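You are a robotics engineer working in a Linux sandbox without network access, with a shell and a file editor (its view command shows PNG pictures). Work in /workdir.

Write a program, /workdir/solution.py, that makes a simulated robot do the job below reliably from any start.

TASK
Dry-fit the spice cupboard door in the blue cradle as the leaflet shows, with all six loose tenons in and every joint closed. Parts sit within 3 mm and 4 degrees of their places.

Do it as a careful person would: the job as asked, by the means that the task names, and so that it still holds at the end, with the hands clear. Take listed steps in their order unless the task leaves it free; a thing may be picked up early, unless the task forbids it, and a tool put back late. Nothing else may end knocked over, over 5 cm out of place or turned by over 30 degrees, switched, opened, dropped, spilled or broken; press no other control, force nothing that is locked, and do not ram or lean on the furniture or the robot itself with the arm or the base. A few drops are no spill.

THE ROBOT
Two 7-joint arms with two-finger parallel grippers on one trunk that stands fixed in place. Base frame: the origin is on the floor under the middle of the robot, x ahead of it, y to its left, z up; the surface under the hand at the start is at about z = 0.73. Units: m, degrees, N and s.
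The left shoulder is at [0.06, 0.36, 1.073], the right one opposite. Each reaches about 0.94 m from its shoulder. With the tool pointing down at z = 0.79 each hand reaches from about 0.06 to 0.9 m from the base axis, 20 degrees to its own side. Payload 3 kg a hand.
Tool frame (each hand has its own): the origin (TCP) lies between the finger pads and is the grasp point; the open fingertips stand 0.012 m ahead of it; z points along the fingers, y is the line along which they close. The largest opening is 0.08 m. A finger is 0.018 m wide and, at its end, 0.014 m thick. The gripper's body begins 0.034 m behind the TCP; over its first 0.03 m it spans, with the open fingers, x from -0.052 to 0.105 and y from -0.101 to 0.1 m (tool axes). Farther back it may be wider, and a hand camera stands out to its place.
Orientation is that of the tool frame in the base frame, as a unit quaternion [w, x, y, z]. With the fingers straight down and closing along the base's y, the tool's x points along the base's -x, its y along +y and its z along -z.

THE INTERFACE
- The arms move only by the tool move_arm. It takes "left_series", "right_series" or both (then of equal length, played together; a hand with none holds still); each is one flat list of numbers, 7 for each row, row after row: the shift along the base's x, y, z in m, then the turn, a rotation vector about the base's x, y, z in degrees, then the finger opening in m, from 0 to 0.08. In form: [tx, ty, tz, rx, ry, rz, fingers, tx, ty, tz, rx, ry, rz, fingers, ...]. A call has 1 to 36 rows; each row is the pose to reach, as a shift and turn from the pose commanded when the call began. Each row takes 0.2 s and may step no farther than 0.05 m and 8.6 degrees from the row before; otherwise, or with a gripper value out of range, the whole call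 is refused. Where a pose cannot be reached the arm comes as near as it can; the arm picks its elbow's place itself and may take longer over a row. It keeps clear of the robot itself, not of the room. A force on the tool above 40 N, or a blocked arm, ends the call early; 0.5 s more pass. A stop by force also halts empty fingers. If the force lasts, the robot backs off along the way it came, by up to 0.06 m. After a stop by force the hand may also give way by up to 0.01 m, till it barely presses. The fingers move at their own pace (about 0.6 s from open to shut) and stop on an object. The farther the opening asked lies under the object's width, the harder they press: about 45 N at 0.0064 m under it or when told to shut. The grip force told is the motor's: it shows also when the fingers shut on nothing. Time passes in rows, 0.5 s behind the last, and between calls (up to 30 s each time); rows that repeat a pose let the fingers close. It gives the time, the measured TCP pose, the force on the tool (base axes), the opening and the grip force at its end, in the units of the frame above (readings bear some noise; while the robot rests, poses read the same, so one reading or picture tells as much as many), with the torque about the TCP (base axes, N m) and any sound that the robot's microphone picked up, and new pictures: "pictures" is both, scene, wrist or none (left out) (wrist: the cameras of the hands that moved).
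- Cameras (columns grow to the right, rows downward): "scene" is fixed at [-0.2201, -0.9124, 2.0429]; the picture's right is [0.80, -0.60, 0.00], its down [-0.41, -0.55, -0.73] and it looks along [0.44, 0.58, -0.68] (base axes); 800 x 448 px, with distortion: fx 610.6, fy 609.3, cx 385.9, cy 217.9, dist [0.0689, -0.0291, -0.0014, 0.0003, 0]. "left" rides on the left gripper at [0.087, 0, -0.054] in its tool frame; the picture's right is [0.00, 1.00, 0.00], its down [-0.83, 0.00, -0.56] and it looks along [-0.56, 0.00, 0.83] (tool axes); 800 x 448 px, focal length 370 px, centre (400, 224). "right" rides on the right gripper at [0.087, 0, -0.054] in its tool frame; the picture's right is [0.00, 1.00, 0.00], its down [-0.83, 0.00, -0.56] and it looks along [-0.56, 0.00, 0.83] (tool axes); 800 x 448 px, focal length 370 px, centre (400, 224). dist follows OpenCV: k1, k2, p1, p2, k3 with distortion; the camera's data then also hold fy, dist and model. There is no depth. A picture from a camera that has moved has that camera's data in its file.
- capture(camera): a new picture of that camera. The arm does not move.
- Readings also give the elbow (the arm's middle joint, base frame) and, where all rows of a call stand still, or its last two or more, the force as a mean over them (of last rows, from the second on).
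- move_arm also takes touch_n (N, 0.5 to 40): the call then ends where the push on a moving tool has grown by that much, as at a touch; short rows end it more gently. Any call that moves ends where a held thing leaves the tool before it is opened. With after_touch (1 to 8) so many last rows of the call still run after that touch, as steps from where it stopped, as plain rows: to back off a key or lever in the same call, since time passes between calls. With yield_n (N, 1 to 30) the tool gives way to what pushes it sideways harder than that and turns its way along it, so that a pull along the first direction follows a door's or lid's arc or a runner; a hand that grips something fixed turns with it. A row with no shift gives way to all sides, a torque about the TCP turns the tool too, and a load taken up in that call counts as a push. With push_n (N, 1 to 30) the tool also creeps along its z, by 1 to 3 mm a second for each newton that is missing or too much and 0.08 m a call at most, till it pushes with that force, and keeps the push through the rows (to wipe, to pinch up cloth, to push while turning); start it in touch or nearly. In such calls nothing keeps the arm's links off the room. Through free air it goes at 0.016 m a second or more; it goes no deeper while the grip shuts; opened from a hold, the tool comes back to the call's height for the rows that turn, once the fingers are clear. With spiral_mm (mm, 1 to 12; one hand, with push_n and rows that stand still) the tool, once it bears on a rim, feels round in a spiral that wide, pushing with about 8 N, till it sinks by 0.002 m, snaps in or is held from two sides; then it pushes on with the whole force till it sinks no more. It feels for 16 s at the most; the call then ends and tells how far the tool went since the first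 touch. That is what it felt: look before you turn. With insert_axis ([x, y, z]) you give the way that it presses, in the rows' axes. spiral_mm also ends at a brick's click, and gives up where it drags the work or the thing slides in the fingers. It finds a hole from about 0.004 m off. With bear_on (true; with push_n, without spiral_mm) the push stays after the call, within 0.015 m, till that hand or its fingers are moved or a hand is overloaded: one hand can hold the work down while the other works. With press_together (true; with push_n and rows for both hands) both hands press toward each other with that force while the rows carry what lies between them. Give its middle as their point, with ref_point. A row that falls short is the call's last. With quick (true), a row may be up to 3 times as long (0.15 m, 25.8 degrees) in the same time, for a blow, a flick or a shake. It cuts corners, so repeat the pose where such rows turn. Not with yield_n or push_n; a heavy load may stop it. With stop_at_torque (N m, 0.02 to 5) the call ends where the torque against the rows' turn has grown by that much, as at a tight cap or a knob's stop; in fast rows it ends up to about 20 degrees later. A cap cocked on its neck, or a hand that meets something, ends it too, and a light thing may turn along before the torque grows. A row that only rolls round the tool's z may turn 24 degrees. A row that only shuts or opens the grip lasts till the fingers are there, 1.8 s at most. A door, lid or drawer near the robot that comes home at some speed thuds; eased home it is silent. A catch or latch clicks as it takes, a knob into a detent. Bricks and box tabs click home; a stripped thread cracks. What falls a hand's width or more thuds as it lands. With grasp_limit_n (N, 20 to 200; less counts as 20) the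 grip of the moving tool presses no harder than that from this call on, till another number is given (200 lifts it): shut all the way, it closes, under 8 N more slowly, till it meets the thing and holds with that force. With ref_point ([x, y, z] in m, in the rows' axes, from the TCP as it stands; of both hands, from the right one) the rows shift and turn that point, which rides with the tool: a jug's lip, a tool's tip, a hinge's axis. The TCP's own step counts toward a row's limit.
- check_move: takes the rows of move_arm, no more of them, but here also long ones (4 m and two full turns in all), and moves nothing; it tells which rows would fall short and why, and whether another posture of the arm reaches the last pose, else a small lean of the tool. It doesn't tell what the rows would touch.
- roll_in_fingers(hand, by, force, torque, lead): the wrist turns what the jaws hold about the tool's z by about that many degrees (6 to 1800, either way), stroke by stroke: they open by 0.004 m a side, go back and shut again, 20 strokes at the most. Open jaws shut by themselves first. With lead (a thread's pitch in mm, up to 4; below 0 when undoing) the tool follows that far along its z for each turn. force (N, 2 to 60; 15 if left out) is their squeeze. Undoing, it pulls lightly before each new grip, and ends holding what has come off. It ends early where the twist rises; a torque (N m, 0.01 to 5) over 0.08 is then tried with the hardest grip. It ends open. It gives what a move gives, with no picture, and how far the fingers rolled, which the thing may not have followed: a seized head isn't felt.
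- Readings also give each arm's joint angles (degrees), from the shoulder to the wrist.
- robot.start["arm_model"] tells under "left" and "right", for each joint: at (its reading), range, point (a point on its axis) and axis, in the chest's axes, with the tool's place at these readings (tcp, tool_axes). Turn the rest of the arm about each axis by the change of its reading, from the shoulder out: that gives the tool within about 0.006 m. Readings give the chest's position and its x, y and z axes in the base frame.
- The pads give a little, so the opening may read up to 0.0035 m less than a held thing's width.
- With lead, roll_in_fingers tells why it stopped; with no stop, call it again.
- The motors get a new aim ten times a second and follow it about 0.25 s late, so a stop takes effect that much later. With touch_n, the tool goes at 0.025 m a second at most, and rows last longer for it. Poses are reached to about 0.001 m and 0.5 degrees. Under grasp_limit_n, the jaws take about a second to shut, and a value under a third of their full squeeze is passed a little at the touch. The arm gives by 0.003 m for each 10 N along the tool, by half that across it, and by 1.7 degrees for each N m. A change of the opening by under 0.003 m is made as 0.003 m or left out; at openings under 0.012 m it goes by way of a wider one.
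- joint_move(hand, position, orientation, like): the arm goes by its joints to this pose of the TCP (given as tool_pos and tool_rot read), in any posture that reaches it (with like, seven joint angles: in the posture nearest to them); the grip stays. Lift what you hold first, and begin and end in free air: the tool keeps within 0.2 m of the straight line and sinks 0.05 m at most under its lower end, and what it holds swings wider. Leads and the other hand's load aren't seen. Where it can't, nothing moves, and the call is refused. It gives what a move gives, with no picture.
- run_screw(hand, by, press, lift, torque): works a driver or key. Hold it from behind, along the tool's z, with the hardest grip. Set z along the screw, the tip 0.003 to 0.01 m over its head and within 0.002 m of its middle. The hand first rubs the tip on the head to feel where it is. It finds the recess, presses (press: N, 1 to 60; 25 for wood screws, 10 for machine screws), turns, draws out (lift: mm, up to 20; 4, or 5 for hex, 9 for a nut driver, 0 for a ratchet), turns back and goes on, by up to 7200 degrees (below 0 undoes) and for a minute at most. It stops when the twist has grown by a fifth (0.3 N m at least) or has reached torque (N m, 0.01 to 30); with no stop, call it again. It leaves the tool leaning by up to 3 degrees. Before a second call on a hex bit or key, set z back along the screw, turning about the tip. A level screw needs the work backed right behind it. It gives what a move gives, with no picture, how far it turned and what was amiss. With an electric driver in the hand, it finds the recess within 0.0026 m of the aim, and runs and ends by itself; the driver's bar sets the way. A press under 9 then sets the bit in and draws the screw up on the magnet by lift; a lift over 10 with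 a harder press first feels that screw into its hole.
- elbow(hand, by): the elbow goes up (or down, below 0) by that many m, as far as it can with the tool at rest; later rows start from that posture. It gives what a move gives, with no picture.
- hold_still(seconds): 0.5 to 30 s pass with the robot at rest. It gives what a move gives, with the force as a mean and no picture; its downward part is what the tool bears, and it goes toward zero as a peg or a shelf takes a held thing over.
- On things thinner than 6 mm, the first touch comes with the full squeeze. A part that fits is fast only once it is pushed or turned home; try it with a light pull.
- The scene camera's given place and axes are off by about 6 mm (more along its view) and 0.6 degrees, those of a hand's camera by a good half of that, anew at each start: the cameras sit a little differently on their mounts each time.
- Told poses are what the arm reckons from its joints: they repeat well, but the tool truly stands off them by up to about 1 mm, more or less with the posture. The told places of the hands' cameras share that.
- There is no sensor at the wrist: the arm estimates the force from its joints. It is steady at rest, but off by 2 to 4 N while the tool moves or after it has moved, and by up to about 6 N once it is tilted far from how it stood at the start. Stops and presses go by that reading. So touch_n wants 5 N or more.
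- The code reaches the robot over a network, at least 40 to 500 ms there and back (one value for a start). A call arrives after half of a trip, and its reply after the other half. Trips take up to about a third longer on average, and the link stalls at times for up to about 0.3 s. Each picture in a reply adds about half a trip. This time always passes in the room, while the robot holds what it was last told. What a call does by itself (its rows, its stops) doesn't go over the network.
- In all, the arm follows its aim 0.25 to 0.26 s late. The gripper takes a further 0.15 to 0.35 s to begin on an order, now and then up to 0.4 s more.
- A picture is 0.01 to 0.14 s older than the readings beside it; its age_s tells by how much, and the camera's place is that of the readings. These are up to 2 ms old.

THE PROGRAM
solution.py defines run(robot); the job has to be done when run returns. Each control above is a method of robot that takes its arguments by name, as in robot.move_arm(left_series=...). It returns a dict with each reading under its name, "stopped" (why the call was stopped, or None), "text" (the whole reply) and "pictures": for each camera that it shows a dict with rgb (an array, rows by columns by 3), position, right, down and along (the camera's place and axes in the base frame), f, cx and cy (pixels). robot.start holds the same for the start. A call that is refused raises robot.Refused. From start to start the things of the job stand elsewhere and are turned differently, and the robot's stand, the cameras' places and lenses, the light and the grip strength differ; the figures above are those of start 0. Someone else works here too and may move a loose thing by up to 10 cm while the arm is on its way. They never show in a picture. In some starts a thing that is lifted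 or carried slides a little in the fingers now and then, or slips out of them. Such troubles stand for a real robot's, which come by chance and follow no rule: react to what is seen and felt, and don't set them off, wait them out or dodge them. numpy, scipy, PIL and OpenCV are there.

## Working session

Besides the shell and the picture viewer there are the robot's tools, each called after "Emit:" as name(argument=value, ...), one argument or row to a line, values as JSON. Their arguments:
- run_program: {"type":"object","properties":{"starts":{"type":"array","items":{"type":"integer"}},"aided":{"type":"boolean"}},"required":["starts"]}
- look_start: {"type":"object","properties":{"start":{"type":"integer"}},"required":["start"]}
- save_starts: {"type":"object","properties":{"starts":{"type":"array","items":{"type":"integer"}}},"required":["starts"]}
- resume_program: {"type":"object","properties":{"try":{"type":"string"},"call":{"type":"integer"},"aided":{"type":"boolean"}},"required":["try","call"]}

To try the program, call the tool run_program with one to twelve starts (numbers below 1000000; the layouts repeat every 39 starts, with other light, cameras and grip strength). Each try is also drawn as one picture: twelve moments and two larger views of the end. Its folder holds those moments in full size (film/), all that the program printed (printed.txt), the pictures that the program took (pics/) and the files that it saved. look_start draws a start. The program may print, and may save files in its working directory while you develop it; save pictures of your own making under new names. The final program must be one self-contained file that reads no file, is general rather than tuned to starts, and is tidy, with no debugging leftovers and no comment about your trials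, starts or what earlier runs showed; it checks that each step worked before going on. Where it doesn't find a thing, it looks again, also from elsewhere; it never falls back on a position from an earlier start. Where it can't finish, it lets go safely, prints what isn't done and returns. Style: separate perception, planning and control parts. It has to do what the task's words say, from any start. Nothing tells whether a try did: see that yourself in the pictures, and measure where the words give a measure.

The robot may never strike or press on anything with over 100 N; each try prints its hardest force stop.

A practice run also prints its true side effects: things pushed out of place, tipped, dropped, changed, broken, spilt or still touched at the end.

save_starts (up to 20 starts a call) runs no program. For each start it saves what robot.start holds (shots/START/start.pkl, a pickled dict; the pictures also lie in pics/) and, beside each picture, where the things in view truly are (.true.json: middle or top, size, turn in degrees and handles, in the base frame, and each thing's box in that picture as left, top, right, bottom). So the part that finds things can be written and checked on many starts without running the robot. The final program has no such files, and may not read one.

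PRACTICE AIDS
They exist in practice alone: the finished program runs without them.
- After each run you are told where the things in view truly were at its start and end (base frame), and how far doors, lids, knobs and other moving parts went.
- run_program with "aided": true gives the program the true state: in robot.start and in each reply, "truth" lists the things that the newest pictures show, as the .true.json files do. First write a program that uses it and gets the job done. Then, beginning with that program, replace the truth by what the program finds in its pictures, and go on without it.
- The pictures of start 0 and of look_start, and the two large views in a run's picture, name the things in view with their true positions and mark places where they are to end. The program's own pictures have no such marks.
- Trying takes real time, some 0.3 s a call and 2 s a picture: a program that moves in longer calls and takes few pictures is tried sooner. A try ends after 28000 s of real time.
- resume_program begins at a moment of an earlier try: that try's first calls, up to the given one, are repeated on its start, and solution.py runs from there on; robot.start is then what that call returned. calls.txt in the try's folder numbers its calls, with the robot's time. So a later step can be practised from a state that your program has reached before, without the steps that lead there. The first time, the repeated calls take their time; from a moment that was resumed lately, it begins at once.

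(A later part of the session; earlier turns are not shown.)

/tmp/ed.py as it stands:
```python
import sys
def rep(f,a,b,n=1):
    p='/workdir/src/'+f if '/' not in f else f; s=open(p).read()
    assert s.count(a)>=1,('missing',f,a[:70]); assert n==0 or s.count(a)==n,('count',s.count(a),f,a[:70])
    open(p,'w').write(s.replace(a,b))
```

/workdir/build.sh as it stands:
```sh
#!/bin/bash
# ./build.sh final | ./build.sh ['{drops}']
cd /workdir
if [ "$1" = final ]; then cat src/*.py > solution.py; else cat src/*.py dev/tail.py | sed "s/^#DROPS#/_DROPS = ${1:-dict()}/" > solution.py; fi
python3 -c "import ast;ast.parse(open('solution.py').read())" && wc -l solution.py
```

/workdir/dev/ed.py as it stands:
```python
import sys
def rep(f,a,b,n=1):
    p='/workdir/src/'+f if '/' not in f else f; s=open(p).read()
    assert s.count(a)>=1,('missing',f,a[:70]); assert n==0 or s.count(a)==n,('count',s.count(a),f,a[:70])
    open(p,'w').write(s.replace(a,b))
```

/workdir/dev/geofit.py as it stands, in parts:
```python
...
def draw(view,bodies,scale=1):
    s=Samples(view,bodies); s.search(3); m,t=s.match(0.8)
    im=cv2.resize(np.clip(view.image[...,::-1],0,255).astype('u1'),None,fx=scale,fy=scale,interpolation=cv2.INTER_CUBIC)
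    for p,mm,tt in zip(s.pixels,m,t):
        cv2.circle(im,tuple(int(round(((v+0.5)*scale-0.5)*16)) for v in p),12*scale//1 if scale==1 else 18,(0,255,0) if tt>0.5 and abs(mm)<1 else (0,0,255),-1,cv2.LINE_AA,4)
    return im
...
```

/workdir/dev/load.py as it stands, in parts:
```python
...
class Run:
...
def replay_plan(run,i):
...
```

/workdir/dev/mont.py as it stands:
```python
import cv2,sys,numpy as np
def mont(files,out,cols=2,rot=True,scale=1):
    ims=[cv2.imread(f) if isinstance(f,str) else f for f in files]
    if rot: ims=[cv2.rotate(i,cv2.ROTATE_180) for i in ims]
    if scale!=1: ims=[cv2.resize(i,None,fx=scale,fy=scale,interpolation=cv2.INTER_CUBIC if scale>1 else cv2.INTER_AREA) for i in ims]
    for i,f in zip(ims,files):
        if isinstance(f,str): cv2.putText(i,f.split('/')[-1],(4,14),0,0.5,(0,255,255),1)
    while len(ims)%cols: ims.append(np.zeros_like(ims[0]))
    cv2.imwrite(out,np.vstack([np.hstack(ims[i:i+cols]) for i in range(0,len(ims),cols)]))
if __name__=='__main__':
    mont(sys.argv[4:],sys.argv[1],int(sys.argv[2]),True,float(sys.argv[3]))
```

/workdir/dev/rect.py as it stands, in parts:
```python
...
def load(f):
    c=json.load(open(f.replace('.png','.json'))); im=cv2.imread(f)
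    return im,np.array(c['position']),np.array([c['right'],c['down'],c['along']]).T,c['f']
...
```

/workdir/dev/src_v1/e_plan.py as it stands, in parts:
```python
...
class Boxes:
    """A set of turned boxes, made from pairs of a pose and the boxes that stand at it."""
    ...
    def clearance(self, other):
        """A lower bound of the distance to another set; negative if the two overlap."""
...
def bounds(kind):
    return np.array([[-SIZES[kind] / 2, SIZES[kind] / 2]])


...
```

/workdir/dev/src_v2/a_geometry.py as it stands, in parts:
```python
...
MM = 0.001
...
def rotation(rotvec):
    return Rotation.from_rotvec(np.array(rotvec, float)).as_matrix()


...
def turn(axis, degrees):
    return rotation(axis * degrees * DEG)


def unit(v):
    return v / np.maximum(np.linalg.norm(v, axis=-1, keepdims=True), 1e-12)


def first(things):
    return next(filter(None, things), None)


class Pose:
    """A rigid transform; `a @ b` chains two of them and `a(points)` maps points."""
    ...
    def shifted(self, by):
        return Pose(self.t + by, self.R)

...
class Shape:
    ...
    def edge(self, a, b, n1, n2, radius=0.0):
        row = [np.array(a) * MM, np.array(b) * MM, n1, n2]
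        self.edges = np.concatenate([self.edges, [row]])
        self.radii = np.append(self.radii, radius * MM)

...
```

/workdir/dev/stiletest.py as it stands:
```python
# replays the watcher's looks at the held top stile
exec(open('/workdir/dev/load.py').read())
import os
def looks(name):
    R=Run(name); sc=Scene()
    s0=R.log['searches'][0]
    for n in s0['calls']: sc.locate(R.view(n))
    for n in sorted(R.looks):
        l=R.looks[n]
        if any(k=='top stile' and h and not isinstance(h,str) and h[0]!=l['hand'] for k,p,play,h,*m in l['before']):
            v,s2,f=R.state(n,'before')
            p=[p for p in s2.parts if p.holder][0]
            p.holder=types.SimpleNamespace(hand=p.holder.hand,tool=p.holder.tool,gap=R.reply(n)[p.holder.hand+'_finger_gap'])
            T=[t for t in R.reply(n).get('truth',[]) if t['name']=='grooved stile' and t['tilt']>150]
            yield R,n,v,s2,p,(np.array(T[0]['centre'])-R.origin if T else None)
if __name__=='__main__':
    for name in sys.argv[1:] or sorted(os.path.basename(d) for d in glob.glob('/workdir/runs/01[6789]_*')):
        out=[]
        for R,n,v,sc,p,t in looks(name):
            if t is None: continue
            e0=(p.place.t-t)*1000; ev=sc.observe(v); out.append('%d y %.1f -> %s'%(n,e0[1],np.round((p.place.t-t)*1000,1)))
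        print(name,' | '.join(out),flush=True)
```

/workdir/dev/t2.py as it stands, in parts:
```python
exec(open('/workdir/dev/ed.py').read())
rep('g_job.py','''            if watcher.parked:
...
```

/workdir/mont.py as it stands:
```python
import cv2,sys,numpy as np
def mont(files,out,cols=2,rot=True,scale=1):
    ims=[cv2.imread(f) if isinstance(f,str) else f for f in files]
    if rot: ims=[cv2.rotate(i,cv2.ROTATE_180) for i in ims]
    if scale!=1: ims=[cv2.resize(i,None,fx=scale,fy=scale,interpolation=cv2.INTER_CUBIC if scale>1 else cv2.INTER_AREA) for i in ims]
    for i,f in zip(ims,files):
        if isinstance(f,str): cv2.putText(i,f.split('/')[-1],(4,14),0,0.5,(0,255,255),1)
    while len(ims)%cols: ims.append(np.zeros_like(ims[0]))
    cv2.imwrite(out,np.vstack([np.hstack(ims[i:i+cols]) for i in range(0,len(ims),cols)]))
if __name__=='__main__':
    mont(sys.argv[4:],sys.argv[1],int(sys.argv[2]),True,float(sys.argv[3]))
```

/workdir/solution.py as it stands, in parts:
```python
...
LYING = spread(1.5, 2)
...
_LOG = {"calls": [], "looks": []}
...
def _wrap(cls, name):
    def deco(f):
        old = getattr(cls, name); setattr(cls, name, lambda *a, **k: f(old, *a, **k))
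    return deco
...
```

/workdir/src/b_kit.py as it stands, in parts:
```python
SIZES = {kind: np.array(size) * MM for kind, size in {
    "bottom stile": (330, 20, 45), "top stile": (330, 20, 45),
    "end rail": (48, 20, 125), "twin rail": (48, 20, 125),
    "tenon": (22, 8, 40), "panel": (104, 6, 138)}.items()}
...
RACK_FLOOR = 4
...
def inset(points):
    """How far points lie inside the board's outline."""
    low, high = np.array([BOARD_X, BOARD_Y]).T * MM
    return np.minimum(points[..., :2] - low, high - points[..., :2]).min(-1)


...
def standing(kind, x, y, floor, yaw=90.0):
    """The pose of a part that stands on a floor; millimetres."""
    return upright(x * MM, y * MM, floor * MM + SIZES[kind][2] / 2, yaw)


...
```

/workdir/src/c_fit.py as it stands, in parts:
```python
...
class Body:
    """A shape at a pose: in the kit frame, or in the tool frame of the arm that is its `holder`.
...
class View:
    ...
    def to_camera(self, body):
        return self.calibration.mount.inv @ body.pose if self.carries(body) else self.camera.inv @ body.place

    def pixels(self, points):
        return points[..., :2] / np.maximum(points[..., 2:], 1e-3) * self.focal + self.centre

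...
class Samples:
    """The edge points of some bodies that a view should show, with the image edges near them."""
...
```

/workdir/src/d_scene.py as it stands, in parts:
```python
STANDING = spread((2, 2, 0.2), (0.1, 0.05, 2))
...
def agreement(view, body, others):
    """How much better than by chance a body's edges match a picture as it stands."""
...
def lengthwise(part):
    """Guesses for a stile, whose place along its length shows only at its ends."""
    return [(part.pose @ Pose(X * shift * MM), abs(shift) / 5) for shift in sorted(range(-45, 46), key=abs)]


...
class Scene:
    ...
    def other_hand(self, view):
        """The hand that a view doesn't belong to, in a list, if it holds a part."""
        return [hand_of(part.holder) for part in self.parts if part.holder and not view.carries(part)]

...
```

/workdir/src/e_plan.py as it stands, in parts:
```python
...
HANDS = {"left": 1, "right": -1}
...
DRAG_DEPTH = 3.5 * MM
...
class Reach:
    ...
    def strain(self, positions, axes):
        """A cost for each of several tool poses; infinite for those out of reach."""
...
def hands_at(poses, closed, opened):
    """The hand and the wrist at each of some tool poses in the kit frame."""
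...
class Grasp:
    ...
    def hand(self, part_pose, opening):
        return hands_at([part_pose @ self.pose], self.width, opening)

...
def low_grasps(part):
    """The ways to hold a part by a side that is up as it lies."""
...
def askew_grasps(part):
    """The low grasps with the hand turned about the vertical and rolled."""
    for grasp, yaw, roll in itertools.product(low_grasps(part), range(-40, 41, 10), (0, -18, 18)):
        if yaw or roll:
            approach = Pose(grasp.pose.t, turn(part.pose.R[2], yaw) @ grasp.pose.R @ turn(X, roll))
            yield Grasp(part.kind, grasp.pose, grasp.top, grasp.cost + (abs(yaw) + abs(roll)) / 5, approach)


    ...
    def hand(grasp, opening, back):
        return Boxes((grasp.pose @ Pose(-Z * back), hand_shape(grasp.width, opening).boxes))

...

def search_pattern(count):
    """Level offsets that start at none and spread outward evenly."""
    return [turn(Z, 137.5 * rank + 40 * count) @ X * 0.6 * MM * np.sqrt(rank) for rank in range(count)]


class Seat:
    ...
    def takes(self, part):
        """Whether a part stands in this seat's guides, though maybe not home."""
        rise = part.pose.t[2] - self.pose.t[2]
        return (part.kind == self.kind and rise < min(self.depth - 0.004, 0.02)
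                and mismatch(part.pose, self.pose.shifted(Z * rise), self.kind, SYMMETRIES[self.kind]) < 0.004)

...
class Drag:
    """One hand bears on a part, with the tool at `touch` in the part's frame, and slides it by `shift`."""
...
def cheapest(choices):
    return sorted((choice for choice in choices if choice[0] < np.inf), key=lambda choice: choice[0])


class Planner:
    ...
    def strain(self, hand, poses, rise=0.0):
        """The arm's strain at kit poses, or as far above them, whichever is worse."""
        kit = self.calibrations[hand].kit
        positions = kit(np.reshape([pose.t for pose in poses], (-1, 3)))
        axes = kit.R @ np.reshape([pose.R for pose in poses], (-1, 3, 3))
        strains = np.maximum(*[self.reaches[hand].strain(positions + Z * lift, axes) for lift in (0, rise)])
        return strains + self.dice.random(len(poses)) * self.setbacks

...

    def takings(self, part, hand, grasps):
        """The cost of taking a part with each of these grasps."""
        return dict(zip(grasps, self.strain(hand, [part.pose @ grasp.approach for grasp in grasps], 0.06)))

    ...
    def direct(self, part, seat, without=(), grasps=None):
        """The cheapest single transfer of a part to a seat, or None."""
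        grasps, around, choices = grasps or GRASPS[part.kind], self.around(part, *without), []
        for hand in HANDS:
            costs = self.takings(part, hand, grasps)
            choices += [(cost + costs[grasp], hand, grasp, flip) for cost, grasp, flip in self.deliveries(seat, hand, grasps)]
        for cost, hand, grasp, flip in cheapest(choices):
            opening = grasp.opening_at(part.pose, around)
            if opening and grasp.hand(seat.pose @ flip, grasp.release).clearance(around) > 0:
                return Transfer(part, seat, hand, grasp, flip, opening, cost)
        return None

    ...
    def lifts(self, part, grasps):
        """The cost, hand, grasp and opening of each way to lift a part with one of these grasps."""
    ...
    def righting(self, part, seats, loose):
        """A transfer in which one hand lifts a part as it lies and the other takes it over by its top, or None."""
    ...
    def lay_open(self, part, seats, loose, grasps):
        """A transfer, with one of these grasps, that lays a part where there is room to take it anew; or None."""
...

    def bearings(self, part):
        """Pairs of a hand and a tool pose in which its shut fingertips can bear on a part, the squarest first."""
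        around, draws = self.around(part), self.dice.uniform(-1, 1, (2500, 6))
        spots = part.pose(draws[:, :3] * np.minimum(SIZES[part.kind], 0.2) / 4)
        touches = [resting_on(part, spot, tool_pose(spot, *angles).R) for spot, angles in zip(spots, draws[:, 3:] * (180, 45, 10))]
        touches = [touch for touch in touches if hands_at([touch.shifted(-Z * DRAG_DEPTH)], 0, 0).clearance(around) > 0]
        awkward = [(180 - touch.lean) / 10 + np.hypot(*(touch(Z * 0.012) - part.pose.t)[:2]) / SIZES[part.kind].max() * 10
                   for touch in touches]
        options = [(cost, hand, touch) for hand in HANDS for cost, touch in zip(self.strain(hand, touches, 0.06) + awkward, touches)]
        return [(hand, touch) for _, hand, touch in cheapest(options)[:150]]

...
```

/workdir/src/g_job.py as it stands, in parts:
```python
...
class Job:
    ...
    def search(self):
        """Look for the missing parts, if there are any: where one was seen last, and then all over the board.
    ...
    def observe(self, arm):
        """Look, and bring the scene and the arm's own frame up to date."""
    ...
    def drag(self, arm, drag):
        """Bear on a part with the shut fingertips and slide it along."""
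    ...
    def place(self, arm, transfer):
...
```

```bash
cd /workdir && cat > dev/t3.py <<'EOF'
__name__='x'
exec(open('/workdir/dev/stiletest.py').read())
ims=[]
for name,call in (('018_start161',388),('018_start190',421),('019_start206',351),('019_start207',355)):
    for R,n,v,sc,p,t in looks(name):
        if n!=call: continue
        sc.observe(v); hand=sc.other_hand(v)
        base=p.pose
        rows=[]
        for s in np.arange(-6,6.1,1):
            b=Body(p.kind,base@Pose(X*s*MM),p.play,p.holder)
            rows.append('%.1f:%.0f'%((b.place.t-t)[1]*1000,agreement(v,b,hand)))
        print(name,n,' '.join(rows))
        S=Samples(v,[p],hand); 
        ends=[v.pixels(v.to_camera(p)(np.array([[s*0.165,0,0]])))[0] for s in (-1,1)]
        im=draw(v,[p],4); raw=cv2.resize(np.clip(v.image[...,::-1],0,255).astype('u1'),None,fx=4,fy=4,interpolation=cv2.INTER_CUBIC)
        row=[]
        for e in ends:
            x0=int(np.clip(e[0]-45,0,710)); y0=int(np.clip(e[1]-45,0,358))
            row+=[raw[y0*4:y0*4+360,x0*4:x0*4+360],im[y0*4:y0*4+360,x0*4:x0*4+360]]
        ims.append(np.hstack(row))
cv2.imwrite('/workdir/v/a.png',np.vstack(ims))
EOF
export OMP_NUM_THREADS=1 OPENBLAS_NUM_THREADS=1; python3 dev/t3.py
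```

```text
018_start161 388 -3.7:46 -2.7:45 -1.7:50 -0.7:55 0.3:53 1.3:53 2.3:57 3.3:54 4.3:47 5.3:45 6.3:45 7.3:44 8.3:44
018_start190 421 -2.2:42 -1.2:47 -0.2:49 0.8:48 1.8:48 2.8:52 3.8:54 4.8:53 5.8:49 6.8:47 7.8:47 8.8:48 9.8:48
019_start206 351 -3.6:34 -2.6:36 -1.6:42 -0.6:45 0.4:45 1.4:47 2.4:49 3.4:46 4.4:41 5.4:38 6.4:34 7.4:33 8.4:34
019_start207 355 -5.6:47 -4.6:47 -3.6:53 -2.6:51 -1.6:51 -0.6:57 0.4:64 1.4:56 2.4:51 3.4:53 4.4:50 5.4:45 6.4:43
```

View /workdir/v/a.png

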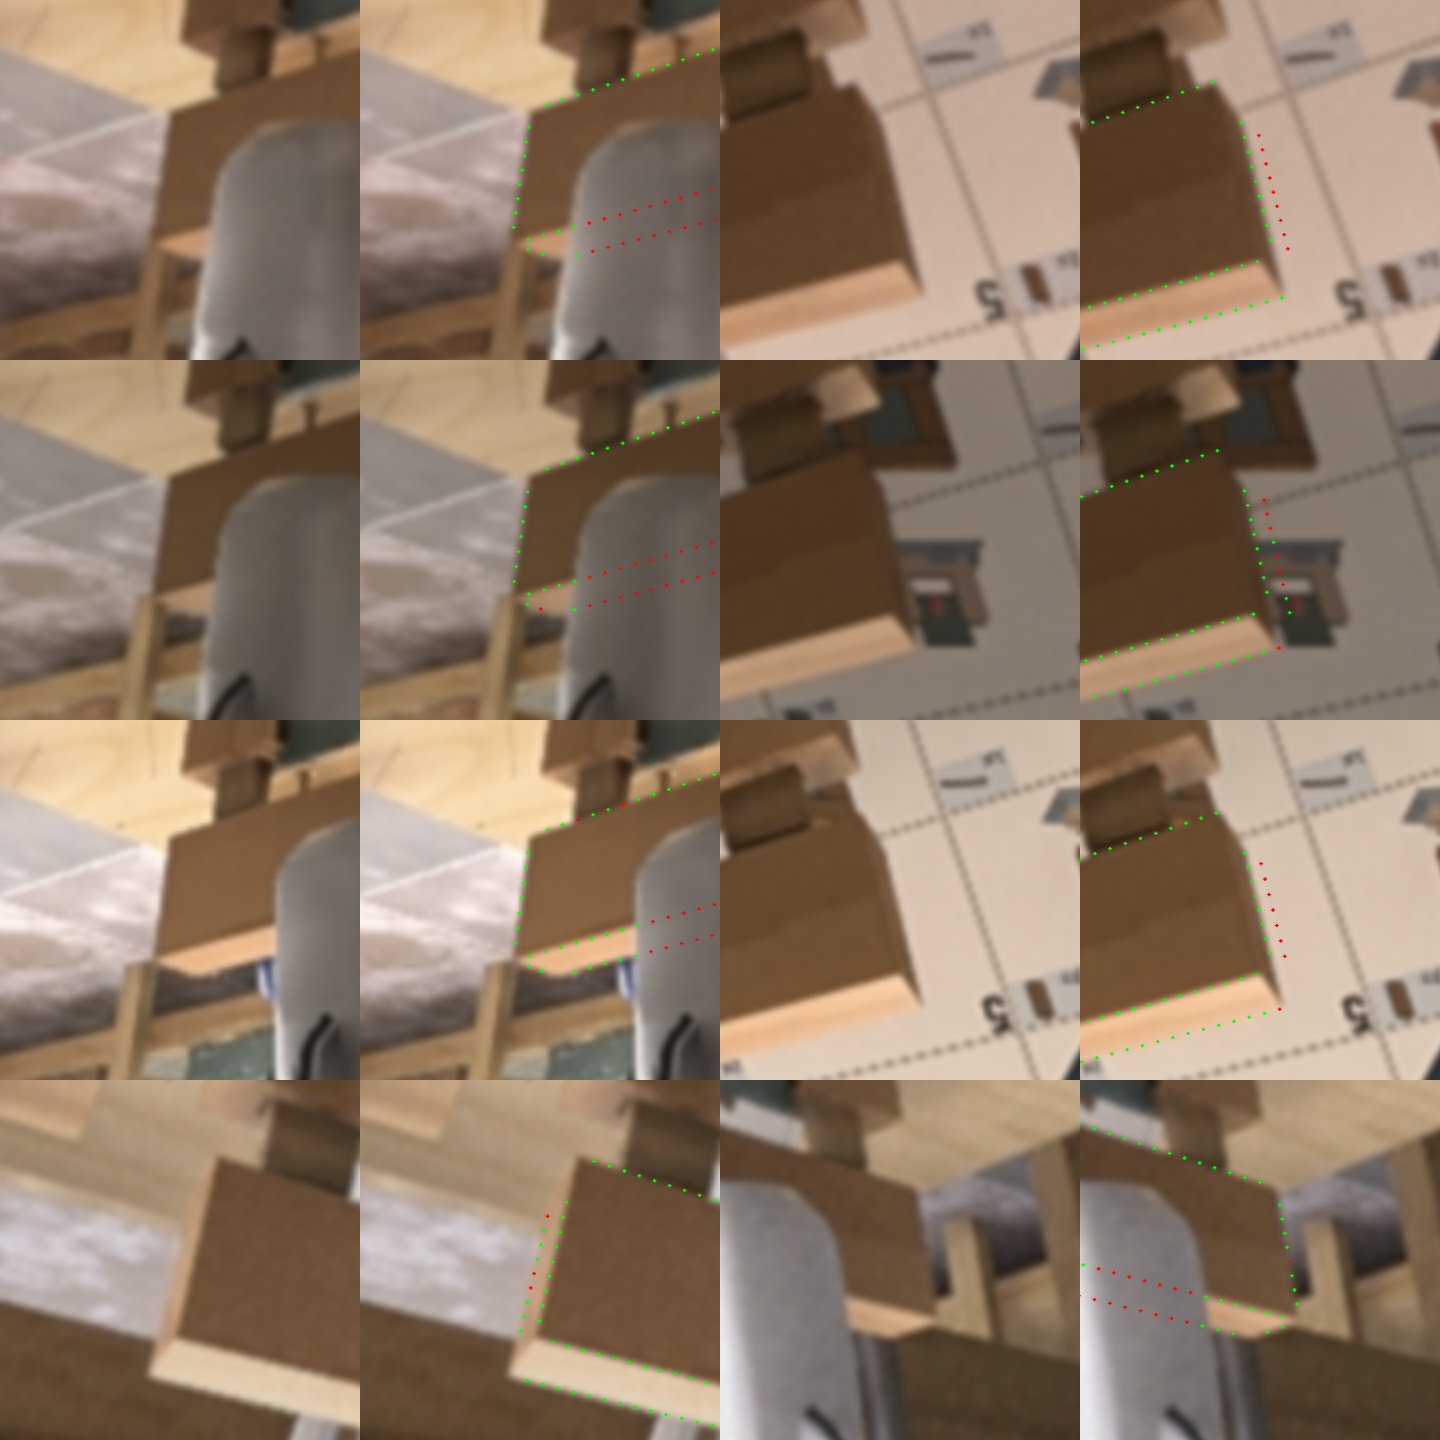

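```bash
cd /workdir && python3 - <<'EOF'
exec(open('/workdir/dev/ed.py').read())
rep('src/d_scene.py','''    return [(part.pose @ Pose(X * shift * MM), abs(shift) / 5) for shift in sorted(range(-45, 46), key=abs)]''',
'''    return [(part.pose @ Pose(X * shift * MM), 8 * (shift != 0)) for shift in sorted(range(-45, 46), key=abs)]''')
EOF
export OMP_NUM_THREADS=1 OPENBLAS_NUM_THREADS=1; (python3 dev/stiletest.py 016_start119 | tr '|' '\n' | awk 'NR%3==0' | tr '\n' '|' ; echo) & python3 dev/stiletest.py 018_start161 018_start190 019_start190 019_start206 019_start207; wait
```

```text
018_start161 385 y -2.1 -> [-0.1 -0.1  0.3] | 388 y -2.7 -> [ 0.4 -0.5  0.3]
018_start190 414 y -0.6 -> [-0.2  0.   0.7] | 417 y -0.6 -> [-0.4 -0.2  0.2] | 421 y -0.3 -> [ 0.6 -0.1  0.3] | 425 y -0.1 -> [ 0.5  0.1 -0.1] | 429 y -0.5 -> [ 0.7 -0.8 -0. ] | 433 y -0.4 -> [ 1.2 -0.8 -0.2] | 437 y 0.5 -> [ 0.7 -0.9 -0.5] | 441 y 2.3 -> [ -0.8   4.4 -10.3]
019_start190 414 y -1.6 -> [-0.2 -0.   0.6] | 417 y -1.2 -> [-0.3  0.1  0. ]
019_start206 348 y -0.2 -> [-0.8 -0.2  0.3] | 351 y -0.6 -> [-0.5 -0.5  0.4]
019_start207 352 y -7.8 -> [-0.4 -0.5  0.7] | 355 y -6.7 -> [-0.4  0.2  0.6] | 359 y -7.7 -> [-0.1 -0.5  0.4] | 363 y -7.1 -> [-0.1  0.3 -0. ] | 367 y -7.7 -> [ 0.4 -0.2  0.5] | 371 y -7.6 -> [-0.2  0.   0.2] | 375 y -7.3 -> [0.3 0.3 0.4] | 379 y -7.2 -> [-0.2  0.3  0.6] | 383 y -7.3 -> [-0.1  0.4  0.7] | 387 y -8.2 -> [-0.1 -0.4  0.6] | 391 y -7.3 -> [0.1 0.2 0.1] | 433 y 1.0 -> [0.6 0.1 0.7] | 436 y 1.4 -> [0.6 0.9 0.7]
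 418 y -34.7 -> [ 0.2 -0.3  0.7] | 429 y -35.0 -> [ 0.8 -0.4  0.4] | 441 y -35.2 -> [-0.6 -0.7  0.6] | 453 y -34.9 -> [-0.3 -0.7  1.1] | 487 y -40.3 -> [ 1.7  1.3 -0.7] | 499 y -39.4 -> [-0.9 -0.4 -9.9] | 511 y -40.0 -> [1.4 0.3 0. ] | 523 y -40.3 -> [0.1 0.3 0.5] | 555 y -35.9 -> [ 1.3  0.4 -0.5] | 567 y -36.1 -> [ 1.3 -0.   0.4] | 579 y -36.0 -> [1.2 0.  0.3] | 612 y -34.8 -> [ 2.   0.5 -1.1] | 623 y -34.4 -> [1.3 0.7 0.1] | 635 y -35.0 -> [ 1.3  0.  -0.5] | 647 y -34.4 -> [1.  0.5 0.1] | 681 y 33.5 -> [-0.1 -3.6  0.5] | 693 y 32.8 -> [ 0.3 -1.9  0.6] | 705 y 33.2 -> [ 1.1  3.  -0.2] | 717 y 32.9 -> [-0.5 -0.3  1. ] | 751 y 32.3 -> [ 0.4 -0.4  0.8] | 763 y 32.6 -> [ 0.7  0.3 -0.3] | 775 y 32.8 -> [1.5 0.2 0.2] |
```

```bash
cd /workdir && cat dev/ed.py dev/falltest.py dev/plantest.py; grep -n "NOTE\|MISHAP\|search\|===" runs/019_start197/log.txt | cut -c1-260 | tail -40
```

```text
import sys
def rep(f,a,b,n=1):
    p='/workdir/src/'+f if '/' not in f else f; s=open(p).read()
    assert s.count(a)>=1,('missing',f,a[:70]); assert n==0 or s.count(a)==n,('count',s.count(a),f,a[:70])
    open(p,'w').write(s.replace(a,b))
__name__='x'
exec(open('/workdir/dev/plantest.py').read())
kind=sys.argv[1]; N=int(sys.argv[2]); res=[]
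def case(i):
    rng=np.random.default_rng(i)
    s=int(rng.integers(39)); org,sc,pl=layout(s); loose=list(sc.parts); steps=leaflet_steps()
    upto={'tenon':[1,4][i%2],'rail':2,'stile':[0,5][i%2],'panel':3}[kind]
    for step in steps[:upto]:
        for seat in step:
            p=[p for p in loose if p.kind==seat.kind][0]; loose.remove(p); seat.part=p; p.put(seat.pose,SEATED[p.kind])
    seats=steps[upto]; part=[p for p in loose if p.kind==seats[0].kind][0]; a,b=part.pose.t,seats[int(rng.integers(len(seats)))].pose.t
    face=int(rng.random()<0.8) if 'stile' not in kind else 1
    att=turn(X,90*rng.choice([-1,1])) if face else turn(Y,90*rng.choice([-1,1]))
    around=pl.around(part)
    while True:
        c=a+(b-a)*rng.random()*0.8+rng.normal(size=3)*0.04; R=turn(Z,rng.random()*360 if 'stile' not in kind else 0)@(att if 'stile' not in kind else turn(Z,90+rng.normal()*8)@att)
        h=np.abs(R[2])@SIZES[part.kind]/2
        for z in (0,18,19,28,32,12,None):
            if z is None: break
            pose=Pose((c[0],c[1],z*MM+h+1e-4),R)
            if Boxes((pose,bounds(part.kind))).clearance(around)>0 and (Boxes((pose.shifted(-Z*MM),bounds(part.kind)*(0.3+0.7*np.abs(R[2])))).clearance(around)<0 or (z==18 and 'stile' in kind and -0.21<c[0]<-0.1)): break
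        if z is not None and -0.245<c[0]<0.12: break
    part.put(pose,LYING); return s,org,sc,pl,part,seats,loose,face
if N>0:
  for i in range(N):
    s,org,sc,pl,part,seats,loose,face=case(i); t0=time.time(); how='-'
    for name,f in (('R',lambda:pl.righting(part,seats,loose)),('L',lambda:pl.lay_open(part,seats,loose,low_grasps(part))),('A',lambda:pl.lay_open(part,seats,loose,askew_grasps(part))),('D',lambda:pl.drag(part)),('M',lambda:pl.make_room(part,seats,loose))):
        t=f()
        if t: how=name; break
    res.append(how)
    if how in 'DM-': print(i,s,org[:2],'face',face,(part.pose.t*1000).round(),round(part.pose.yaw),how,getattr(t,'shift',0)*1000 if t else (len(pl.lifts(part,low_grasps(part))),len(pl.lifts(part,askew_grasps(part)))),'%.0fs'%(time.time()-t0),flush=True)
  print(kind,''.join(res))
exec(open('/workdir/dev/load.py').read())
def layout(s):
    org,T=truth_of(s); st=start_of(s); sc=Scene(); sc.missing=[]
    for t in T:
        p=upright(*(np.array(t.get('centre',[0,0,0]))-org),t.get('yaw',0))
        if 'rail' in t['name']: sc.parts.append(Body(KIND[t['name']],p,STANDING))
        if t['name']=='grooved stile' and t['tilt']<90: [b for b in sc.parts if b.kind=='bottom stile'][0].pose=p
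    L=pickle.load(open('/workdir/dev/leaflets.pkl','rb'))[s]
    if 0<L[0][1]: sc.leaflet.pose=Pose(*L)@LEAFLET_LEAN
    cal={h:Calibration(Pose()) for h in HANDS}
    for c in cal.values(): c.kit=Pose(org)
    return org,sc,Planner(sc,{h:Reach(st,h) for h in HANDS},cal)
def simulate(org,sc,pl):
    loose=list(sc.parts); out=[]; ok=True; extra=0
    for step in leaflet_steps():
        for n in range(10):
            seats=[x for x in step if x.part is None]
            if not seats: break
            t=pl.next_move(seats,loose)
            if t is None: out.append('FAIL '+seats[0].name); return False,out,extra
            g=t.grasp.pose; e=Rotation.from_matrix(g.R@DOWN).as_euler('ZYX',degrees=True)
            tag=t.hand[0].upper()+('e' if t.grasp.width>0.03 else '')+('%+d'%round(e[1]) if abs(e[1])>1 else '')+('@%d'%round(g.t[0]*1000) if abs(g.t[0])>0.001 else '')+('~' if abs(t.grasp.approach.t[1])>1e-3 else '')+('n' if t.opening-t.grasp.width<0.02 else '')
            if t.seat in step: t.seat.part=t.part; loose.remove(t.part)
            else: tag='[%s %s>(%d,%d)]'%(tag,t.part.kind[:3],*(t.seat.pose.t[:2]*1000)); extra+=1
            t.part.pose=t.seat.pose; out.append(tag)
        else: out.append('LOOP'); return False,out,extra
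        out.append('|')
    return True,out,extra
if __name__=='__main__':
  for s in map(int,sys.argv[1:]) if len(sys.argv)>1 else range(39):
    t0=time.time(); org,sc,pl=layout(s); ok,out,_=simulate(org,sc,pl)
    print(s,org[:2],' '.join(out),'%.0fs'%(time.time()-t0),flush=True)
3: 28 search 12 views 122s [('end rail', [-184.0, 346.0, 63.0], 89, 0, ' err[-0.3  0.5  0.9] yaw+0 tilt0'), ('end rail', [-49.0, 364.0, 63.0], -158, 0, ' err[-0.2  0.4  1.1] yaw+0 tilt0'), ('twin rail', [60.0, 325.0, 63.0], 36, 0, ' err[0.1 0.2 1.2] yaw-0 tilt
4: 29 === bottom stile at [-190.4    0.1   26.9] -> bottom stile [ 0.   0.  34.5] by left tool [-90.  -0.  -0.] grasp [0.  0.  8.5] open 42/20/20 cost 0.0  clock 101.7 real 244
24: 51 === tenon at [-180. -245.   24.] -> lower left tenon [  0. 141.  56.] by left tool [-90.   0.   0.] grasp [ 0.   0.  15.7] open 30/8/8 cost 0.0  clock 138.6 real 313
31: 57 MISHAP the left arm was stopped: stopped in row 7 (left hand): the held thing left the tool; the commanded pose is now the measured one
32: 57 NOTE recover tenon held [('l', array([-167., -218.,  163.]), 0.0)] clock 149.6
35: 74 search 7 views 8s [('tenon', [-180.0, -244.0, 23.0], 89, 7, ' err[ 0.   1.3 -0.9] yaw-1 tilt0')] missing []
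36: 74 === tenon at [-180.  -243.7   23.1] -> lower middle tenon [ 0.  0. 56.] by left tool [-90.9   6.7  -2.2] grasp [ 0.   0.  15.7] open 30/8/8 cost 0.9  clock 181.4 real 383
63: 99 === tenon at [-180.3 -292.5   24. ] -> lower left tenon [  0. 141.  56.] by left tool [-90.3  -9.9   0.3] grasp [ 0.   0.  17.1] open 30/8/8 cost 0.4  clock 228.3 real 456
86:125 === tenon at [-180.2 -339.4   24.1] -> lower right tenon [   0. -141.   56.] by right tool [89.9 20.  -0. ] grasp [ 0.   0.  18.1] open 30/8/8 cost 2.2  clock 269.7 real 520
109:150 === twin rail at [ 60.1 325.2  63.2] -> middle rail [  0.    0.  119.5] by left tool [35.6 -0.   0. ] grasp [ 0.   0.  48.5] open 42/20/20 cost 0.0  clock 310.9 real 586
116:158 MISHAP the left arm was stopped: stopped in row 16 (left hand): the held thing left the tool; the commanded pose is now the measured one
117:158 NOTE recover twin rail held [('l', array([ 33., 176., 271.]), 0.0)] clock 327.6
121:176 search 7 views 7s [('twin rail', [-51.0, 206.0, 24.0], 28, 90, ' err[-0.  -0.1  0.3] yaw+29 tilt90')] missing []
122:176 === twin rail at [-51.  205.9  24.3] -> the other hand [-150.   -59.3  170. ] by left tool [-1.4 -0.2  0.1] grasp [-23.   0.   0.] open 42/20/20 cost 6.4  clock 360.5 real 643
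126:181 NOTE hand over twin rail to middle rail at [-150.   -59.3  170. ] axes [ 0.  -0.8 -0.6] [ 0.   0.8 -0.6]
133:196 MISHAP the right arm was stopped: stopped in row 12 (right hand): the held thing left the tool; the commanded pose is now the measured one
134:196 NOTE recover twin rail held [('r', array([ -6.,  -4., 228.]), 0.0)] clock 419.7
138:213 search 6 views 5s [('twin rail', [-77.0, 91.0, 21.0], -177, 90, ' err[0.2 0.  0.5] yaw-0 tilt90')] missing []
139:213 NOTE planning 19s 
140:213 === top stile at [-120.2    0.    27. ] -> the front notch [-190.     0.    26.5] by left tool [-90.1  -0.1  -0. ] grasp [0.  0.  8.5] open 42/20/20 cost 1.5  clock 453.2 real 769
151:226 MISHAP the left arm was stopped: stopped in row 5 (left hand): the force on the tool passed its limit at 40 N (the readings are from after the stop); the commanded pose is now the measured one
152:226 NOTE recover top stile held [('l', array([-190.,   -1.,   49.]), 20.1)] clock 502.2
156:228 MISHAP the left arm was stopped: stopped in row 6 (left hand): the held thing left the tool; the commanded pose is now the measured one
157:228 NOTE recover top stile held [('l', array([-164.,   -1.,  104.]), 0.0)] clock 504.6
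179:246 search 7 views 11s [('top stile', [-190.0, -1.0, 27.0], 90, 0, ' err[0.2 0.2 1. ] yaw-0 tilt0')] missing []
180:246 NOTE planning 22s 
181:246 === end rail at [-184.3  346.5   62.9] -> left rail [  0.  141.  119.5] by left tool [-90.6  10.   -0. ] grasp [ 0.   0.  49.9] open 42/20/20 cost 2.7  clock 536.4 real 879
235:275 NOTE planning 21s 
236:275 === end rail at [-49.  364.9  62.9] -> right rail [   0.  -141.   119.5] by left tool [ 22.6 -10.2  -0.1] grasp [ 0.   0.  49.9] open 42/20/20 cost 2.5  clock 612.0 real 989
291:303 NOTE planning 32s none
292:303 MISHAP no way is seen to get the middle rail into place
293:303 NOTE recover twin rail  [('l', array([   1., -140.,  225.]), 39.9)] clock 676.0
309:317 search 6 views 7s [('twin rail', [-77.0, 91.0, 21.0], -177, 90, ' err[ 0.4 -0.1  0.7] yaw-0 tilt90')] missing []
310:317 NOTE planning 33s none
311:317 MISHAP no way is seen to get the middle rail into place
312:317 NOTE recover twin rail  [('l', array([-102.,   66.,  230.]), 80.1)] clock 732.1
329:332 search 6 views 6s [('twin rail', [-77.0, 91.0, 21.0], -177, 90, ' err[ 0.4 -0.2  0.7] yaw-0 tilt90')] missing []
330:332 NOTE planning 31s none
331:332 NOTE impasse no way is seen to get the middle rail into place
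```

```bash
cd /workdir && cat > dev/t4.py <<'EOF'
exec(open('/workdir/dev/load.py').read())
R=Run('019_start197')
for i,p in enumerate(R.log['plans']):
    if p['call'] not in (213,246): continue
    sc,pl,seats,loose=replay_plan(R,i)
    part=[p for p in loose if p.kind=='twin rail'][0]; st=[p for p in loose if p.kind=='top stile'][0]
    print(p['call'],part.pose.t*1000,part.pose.R,st.pose.t*1000,st.play is STANDING, [(q.kind,q.pose.t*1000) for q in loose if 'rail' in q.kind])
    if p['call']==213: st.pose=standing("top stile", -190, 0, RACK_FLOOR)
    for name,f in (('R',lambda:pl.righting(part,seats,loose)),('L',lambda:pl.lay_open(part,seats,loose,low_grasps(part))),('A',lambda:pl.lay_open(part,seats,loose,askew_grasps(part))),('D',lambda:pl.drag(part))):
        t0=time.time(); t=f(); print(name,t and (getattr(t,'shift',None),t.hand),'%.0fs'%(time.time()-t0))
    print(len(pl.lifts(part,low_grasps(part))),len(pl.lifts(part,askew_grasps(part))),len(pl.bearings(part)))
EOF
export OMP_NUM_THREADS=1 OPENBLAS_NUM_THREADS=1; python3 dev/t4.py; sed -n 140,160p runs/019_start197/log.txt | cut -c1-220; ls runs/019_start197/pics | tail -20 | tr '\n' ' '
```

```text
213 [-76.8   91.01  20.52] [[-0.88 -0.47  0.05]
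 [-0.05 -0.02 -1.  ]
 [ 0.47 -0.88  0.  ]] [-120.17    0.01   27.01] True [('end rail', array([-184.31,  346.47,   62.94])), ('end rail', array([-49.  , 364.66,  62.94])), ('twin rail', array([-76.8 ,  91.01,  20.52]))]
R None 0s
L None 0s
A None 3s
D (array([0.  , 0.07, 0.  ]), 'left') 5s
0 0 150
246 [-76.44  90.79  20.51] [[-0.87 -0.48  0.07]
 [-0.06 -0.02 -1.  ]
 [ 0.48 -0.88 -0.02]] [-189.78   -0.85   27.03] True [('end rail', array([-184.31,  346.47,   62.94])), ('end rail', array([-49.  , 364.66,  62.94])), ('twin rail', array([-76.44,  90.79,  20.51]))]
R None 0s
L None 0s
A None 3s
D None 6s
0 0 150
213 === top stile at [-120.2    0.    27. ] -> the front notch [-190.     0.    26.5] by left tool [-90.1  -0.1  -0. ] grasp [0.  0.  8.5] open 42/20/20 cost 1.5  clock 453.2 real 769
216 look l tcp[-120.7   -0.8   80.4] arm[-0.9 -0.5  0.3] kit 241/0.68
        top stile 216/1.00 at[-120.6    0.    27.1] moved[-0.   0.5  0.1 -0.  -0.   0.3] err[-0.6  0.   1.1] yaw+0 tilt0
218 look l tcp[-120.5    0.6   35.8] arm[-0.5 -0.1  0.2] kit 99/0.75
        top stile 218/1.00 at[-120.3    0.    27.1] moved[ 0.  -0.3 -0.   0.  -0.  -0.1] err[-0.3  0.   1.1] yaw+0 tilt0
220    grip 0 gap 20.1 force 35.1
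223 look l tcp[-190.3   -0.3   74. ] arm[ 0.1 -0.6 -0.4] kit 252/0.93
        HELD top stile 218/1.00 at[-190.3   -0.1   64.9] moved[ 0.  -0.1 -0.6  0.  -0.3  0. ] err[-0.3 -0.1 -0.1] yaw+0 tilt0
225 look l tcp[-189.9   -0.4   54.7] arm[ 0.1 -0.5 -0.1] kit 227/0.93
        HELD top stile 218/1.00 at[-189.8   -0.2   45.8] moved[ 0.  -0.1 -0.3  0.  -0.1  0. ] err[-0.8 -0.2  0.8] yaw-0 tilt0
226    !! stopped in row 5 (left hand): the force on the tool passed its limit at 40 N (the readings are from after the stop); the commanded pose is now the measured one None ['stops so far: 1, the hardest at 40 N', 'sto
226 MISHAP the left arm was stopped: stopped in row 5 (left hand): the force on the tool passed its limit at 40 N (the readings are from after the stop); the commanded pose is now the measured one
226 NOTE recover top stile held [('l', array([-190.,   -1.,   49.]), 20.1)] clock 502.2
227    !! None None ['stops so far: 1, the hardest at 40 N']
227    grip 0 gap 20.1 force 35.4
228    !! stopped in row 6 (left hand): the held thing left the tool; the commanded pose is now the measured one None ['stops so far: 1, the hardest at 40 N', 'stopped in row 6 (left hand): the held thing left the tool; 
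228 MISHAP the left arm was stopped: stopped in row 6 (left hand): the held thing left the tool; the commanded pose is now the measured one
228 NOTE recover top stile held [('l', array([-164.,   -1.,  104.]), 0.0)] clock 504.6
229    !! None None ['stops so far: 1, the hardest at 40 N']
229    grip 0 gap 0.0 force 26.7
230    !! None None ['stops so far: 1, the hardest at 40 N']
355_left.json 355_left.png 357_left.json 357_left.png 359_left.json 359_left.png 361_left.json 361_left.png 367_left.json 367_left.png 369_left.json 369_left.png 371_left.json 371_left.png 373_left.json 373_left.png 375_left.json 375_left.png 377_left.json 377_left.png 
```

```bash
cd /workdir && python3 - <<'EOF'
import glob,re,os
n=0
for d in sorted(glob.glob('runs/0*')):
    f=d+'/log.txt'
    if not os.path.exists(f): continue
    L=open(f).read().split('\n'); n+=1; cur=None; picks=0
    for i,l in enumerate(L):
        if '===' in l: cur=l.split('===')[1].split(' at ')[0].strip(); picks+=1; c0=int(l[:3])
        if 'MISHAP' in l and ('left the tool' in l or 'has lost' in l) and not any('test drop' in x for x in L[max(i-6,0):i]):
            rec=next((x for x in L[i:i+4] if 'recover' in x),''); s=next((x for x in L[i:] if ' search ' in x),'')
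            m=re.search(r"array\((\[.*?\])\)",rec); m2=re.search(r"\[\('(.*?)', (\[.*?\]), (-?\d+), (\d+)",s)
            print(d[5:],'pick',picks,cur,'+%d'%(int(l[:3])-c0),re.search(r'row \d+',l) and re.search(r'row \d+',l).group(0),m and m.group(1),'->',m2 and m2.groups()[1:])
        if 'MISHAP' in l and 'force on the tool' in l: print('   FORCE',d[5:],cur,l[:3])
print(n)
EOF
```

```text
012_start39 pick 1 bottom stile +8 row 3 None -> ('[-190.0, 1.0, 27.0]', '90', '0')
012_start97 pick 4 tenon +6 row 11 None -> None
   FORCE 013_start103 tenon  89
013_start104 pick 5 end rail +7 row 5 None -> ('[-108.0, 337.0, 63.0]', '-46', '0')
013_start104 pick 8 twin rail +8 row 12 None -> None
   FORCE 013_start106 tenon  90
   FORCE 013_start107 panel 317
   FORCE 014_start110 tenon  67
   FORCE 014_start110 tenon  85
014_start110 pick 4 tenon +6 row 1 None -> None
014_start112 pick 15 top stile +7 row 5 None -> ('[-120.0, -1.0, 27.0]', '90', '0')
014_start112 pick 16 top stile +8 row 6 None -> None
014_start116 pick 4 tenon +6 row 10 None -> None
   FORCE 014_start116 tenon 302
   FORCE 014_start116 tenon 332
014_start118 pick 2 twin rail +7 row 5 None -> ('[79.0, 133.0, 62.0]', '98', '0')
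014_start118 pick 4 tenon +6 row 12 None -> None
014_start118 pick 7 tenon +6 row 13 None -> None
016_start120 pick 4 tenon +6 row 13 [  -3., -144.,  132.] -> ('[-27.0, -169.0, 31.0]', '-118', '25')
017_start121 pick 2 tenon +5 row 5 [-180., -244.,   75.] -> ('[-180.0, -244.0, 24.0]', '88', '0')
017_start121 pick 24 tenon +9 row 5 [-125., -340.,   76.] -> ('[-125.0, -338.0, 24.0]', '89', '0')
017_start123 pick 9 end rail +8 row 7 [-223.,   43.,  272.] -> ('[-264.0, -37.0, 5.0]', '165', '84')
017_start123 pick 12 panel +5 row 5 [ -17., -289.,  166.] -> ('[-15.0, -289.0, 74.0]', '90', '4')
018_start173 pick 4 tenon +6 row 12 [ -37., -180.,  131.] -> ('[-75.0, -194.0, 11.0]', '180', '90')
018_start179 pick 4 tenon +6 row 4 [-180., -337.,  126.] -> ('[-181.0, -339.0, 24.0]', '93', '5')
018_start179 pick 8 end rail +7 row 5 [-226.,  271.,  148.] -> ('[-225.0, 272.0, 63.0]', '-14', '0')
018_start187 pick 4 tenon +6 row 11 [ -84., -137.,  132.] -> ('[-90.0, -185.0, 5.0]', '90', '88')
018_start187 pick 9 tenon +6 row 17 [-180., -426.,   49.] -> ('[-180.0, -418.0, 5.0]', '-91', '89')
018_start187 pick 14 end rail +8 row 4 [-166.,  356.,  236.] -> ('[-165.0, 356.0, 63.0]', '126', '0')
018_start187 pick 18 panel +5 row 5 [  43., -290.,  164.] -> ('[47.0, -290.0, 74.0]', '90', '3')
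018_start190 pick 15 top stile +8 row 8 [-119.,   -2.,  268.] -> ('[-120.0, -2.0, 27.0]', '90', '0')
019_start190 pick 2 end rail +9 row 11 [-135.,  217.,  268.] -> ('[-122.0, 210.0, 63.0]', '12', '0')
019_start197 pick 2 tenon +6 row 7 [-167., -218.,  163.] -> ('[-180.0, -244.0, 23.0]', '89', '7')
019_start197 pick 6 twin rail +8 row 16 [ 33., 176., 271.] -> ('[-51.0, 206.0, 24.0]', '28', '90')
019_start197 pick 7 twin rail +20 row 12 [ -6.,  -4., 228.] -> ('[-77.0, 91.0, 21.0]', '-177', '90')
   FORCE 019_start197 top stile 226
019_start197 pick 8 top stile +15 row 6 [-164.,   -1.,  104.] -> ('[-190.0, -1.0, 27.0]', '90', '0')
019_start203 pick 5 end rail +8 row 16 [ 29., 131., 227.] -> ('[107.0, 171.0, 11.0]', '-36', '90')
51
```

```bash
cd /workdir && cat > dev/mkresume.py <<'EOF'
# mkresume.py RUN CALL : appends to solution.py the state that the run had when it planned at that call
import sys,pickle,glob,base64,zlib
d=glob.glob('/workdir/runs/'+sys.argv[1]+'*')[0]; log=pickle.load(open(d+'/log.pkl','rb')); call=int(sys.argv[2])
plan=[p for p in log['plans'] if p['call']==call][-1]
state={'plan':plan,'mounts':{l['hand']:l['mount'] for l in log['looks']},'start':{k:v for k,v in log['start'].items() if k not in('truth','text')},'origin':log.get('origin')}
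for h in ('left','right'):
    if h not in state['mounts']: print('no mount',h)
open('/workdir/solution.py','a').write('''
import base64,zlib
_S=pickle.loads(zlib.decompress(base64.b64decode(%r)))
_LOG["origin"]=_S["origin"]
@_wrap(_Robot,"__init__")
def _(old,self,robot):
    old(self,robot); self.start={**_S["start"],**{k:v for k,v in robot.start.items() if k!="pictures"}}; _LOG["start"]=_S["start"]
@_wrap(Job,"survey")
def _(old,job):
    p=_S["plan"]; sc=job.scene; sc.missing=[]; sc.parts=[]; sc.leaflet.pose=Pose(*p["leaflet"])
    for k,pose,play,l in p["parts"]:
        b=Body(k,Pose(*pose),next((x for x in (STANDING,LYING) if np.array_equal(x,play)),play)); sc.parts.append(b)
        if not l: next(s for s in job.seats if s.takes(b)).part=b
    for h,a in job.arms.items():
        c=a.calibration; c.kit=a.frame=Pose(*p["kits"][h]); c.mount=Pose(*_S["mounts"][h]); a.opening=float(np.clip(a.gap,0,0.08))
'''%base64.b64encode(zlib.compress(pickle.dumps(state))))
EOF
grep -n "def drag" -A22 src/e_plan.py | head -5; sed -n 244,248p runs/019_start197/calls.txt | cut -c1-150
```

```text
537:    def drag(self, part):
538-        """The shortest Drag after which a part can be lifted, or None."""
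539-        home, around, bearings = part.pose, self.around(part), self.bearings(part)
540-        grasps = [*low_grasps(part), *itertools.islice(askew_grasps(part), 0, None, 11)]
541-        core = bounds(part.kind) - np.sign(bounds(part.kind)) * MM / 2
244 533.0 s move_arm
245 535.6 s move_arm
246 536.4 s move_arm
247 571.8 s move_arm
248 573.0 s move_arm
```

```bash
cd /workdir && cp -r src dev/src_v3 && python3 - <<'EOF'
exec(open('/workdir/dev/ed.py').read())
s=open('/workdir/src/e_plan.py').read()
a=s.index('    def drag(self, part):'); b=s.index('    def bearings(self, part):')
s=s[:a]+'''    def drag(self, part):
        """The first Drag of the shortest series of them after which a part can be lifted, or None."""
        around, bearings = self.around(part), self.bearings(part)
        grasps = [grasp for grasp in low_grasps(part) if grasp.cost < 3 and grasp.fits][::3]
        shifts = [(length + 0.02 * self.setbacks * self.dice.random(), turn(Z, azimuth) @ X * length)
                  for length in (0.02, 0.04, 0.07, 0.11, 0.16) for azimuth in range(0, 360, 30)]
        routes, reached = [(part.pose, None)], set()

        def opening_drag(shift):
            return first(Drag(part, hand, part.pose.inv @ touch, shift) for hand, touch in bearings
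                         if self.strain(hand, [touch.shifted(shift)])[0] < np.inf
                         and hands_at(stages(touch.shifted(-Z * DRAG_DEPTH), shift), 0, 0).clearance(around) > 0)

        def is_liftable(pose):
            reachable = (grasp for hand in HANDS for grasp, strain in self.takings(pose, hand, grasps).items() if strain < np.inf)
            return any(grasp.hand(pose, grasp.openings[1]).clearance(around) > 3 * MM for grasp in reachable)

        for start, drag in itertools.islice(routes, 150 * bool(bearings)):
            for _, shift in cheapest(shifts):
                cell = tuple(np.rint((start.t + shift)[:2] / 0.015))
                if cell not in reached and can_slide(part.kind, start, shift, around):
                    end, opener = settled(part.kind, start.shifted(shift), around), drag or opening_drag(shift)
                    if opener and is_liftable(end):
                        return opener
                    if opener:
                        reached.add(cell)
                        routes.append((end, opener))
        return None

'''+s[b:]
open('/workdir/src/e_plan.py','w').write(s)
rep('e_plan.py','''def search_pattern(count):''','''def stages(pose, shift):
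    return [pose.shifted(shift * share) for share in np.linspace(0.125, 1, 8)]


def can_slide(kind, pose, shift, around):
    """Whether nothing stands in the way of a part that is slid along, and it keeps away from the board's edge."""
    core = bounds(kind) - np.sign(bounds(kind)) * MM / 2
    return (inset(pose.t + shift) >= min(inset(pose.t), 0.02)
            and Boxes(*[(stage, core) for stage in stages(pose.shifted(Z * MM), shift)]).clearance(around) > 0)


def settled(kind, pose, around):
    """Where a part that has been slid to a pose comes to rest: flat on the board, if there is room for that."""
    up = max((*pose.R.T, *-pose.R.T), key=lambda axis: axis[2])
    level = rotation(unit(np.cross(up, Z)) * np.arccos(min(up[2], 1))) @ pose.R
    flat = Pose((*pose.t[:2], np.abs(level[2]) @ SIZES[kind] / 2), level)
    return flat if flat.t[2] < pose.t[2] and Boxes((flat.shifted(Z * MM), bounds(kind))).clearance(around) > 0 else pose


def search_pattern(count):''')
rep('e_plan.py','''    def takings(self, part, hand, grasps):
        """The cost of taking a part with each of these grasps."""
        return dict(zip(grasps, self.strain(hand, [part.pose @ grasp.approach for grasp in grasps], 0.06)))''',
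'''    def takings(self, pose, hand, grasps):
        """The cost of taking a part at a pose with each of these grasps."""
        return dict(zip(grasps, self.strain(hand, [pose @ grasp.approach for grasp in grasps], 0.06)))''')
rep('e_plan.py','self.takings(part, hand, grasps)','self.takings(part.pose, hand, grasps)',2)
EOF
export OMP_NUM_THREADS=1 OPENBLAS_NUM_THREADS=1; python3 dev/t4.py | grep -v "^ \["  | cut -c1-100 & python3 dev/falltest.py rail 40; wait
```

```text
1 18 [0.73 0.01] face 0 [-89. -40.  24.] 100 D [17.32 10.    0.  ] 8s
13 34 [ 0.79 -0.04] face 0 [-89.  61.  24.] -97 D [20.   34.64  0.  ] 8s
213 [-76.8   91.01  20.52] [[-0.88 -0.47  0.05]
R None 0s
L None 0s
A None 3s
D (array([-0.  , -0.16,  0.  ]), 'left') 5s
0 0 150
246 [-76.44  90.79  20.51] [[-0.87 -0.48  0.07]
R None 0s
L None 0s
A None 3s
D (array([-0.  , -0.16,  0.  ]), 'left') 5s
0 0 150
17 28 [0.58 0.11] face 1 [38. -8. 22.] 2 D [70.  0.  0.] 10s
23 1 [0.73 0.06] face 1 [54. 10. 22.] 175 D [-10.   -17.32   0.  ] 7s
37 6 [0.68 0.06] face 1 [ -57. -106.   22.] 7 - (0, 0) 13s
rail RDRRRRRRRRRRRDRRRDRRRRRDRRARRRRRRARRR-RR
```

```bash
cd /workdir && ./build.sh && python3 dev/mkresume.py 019_start197 246
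```

```text
2630 solution.py
```

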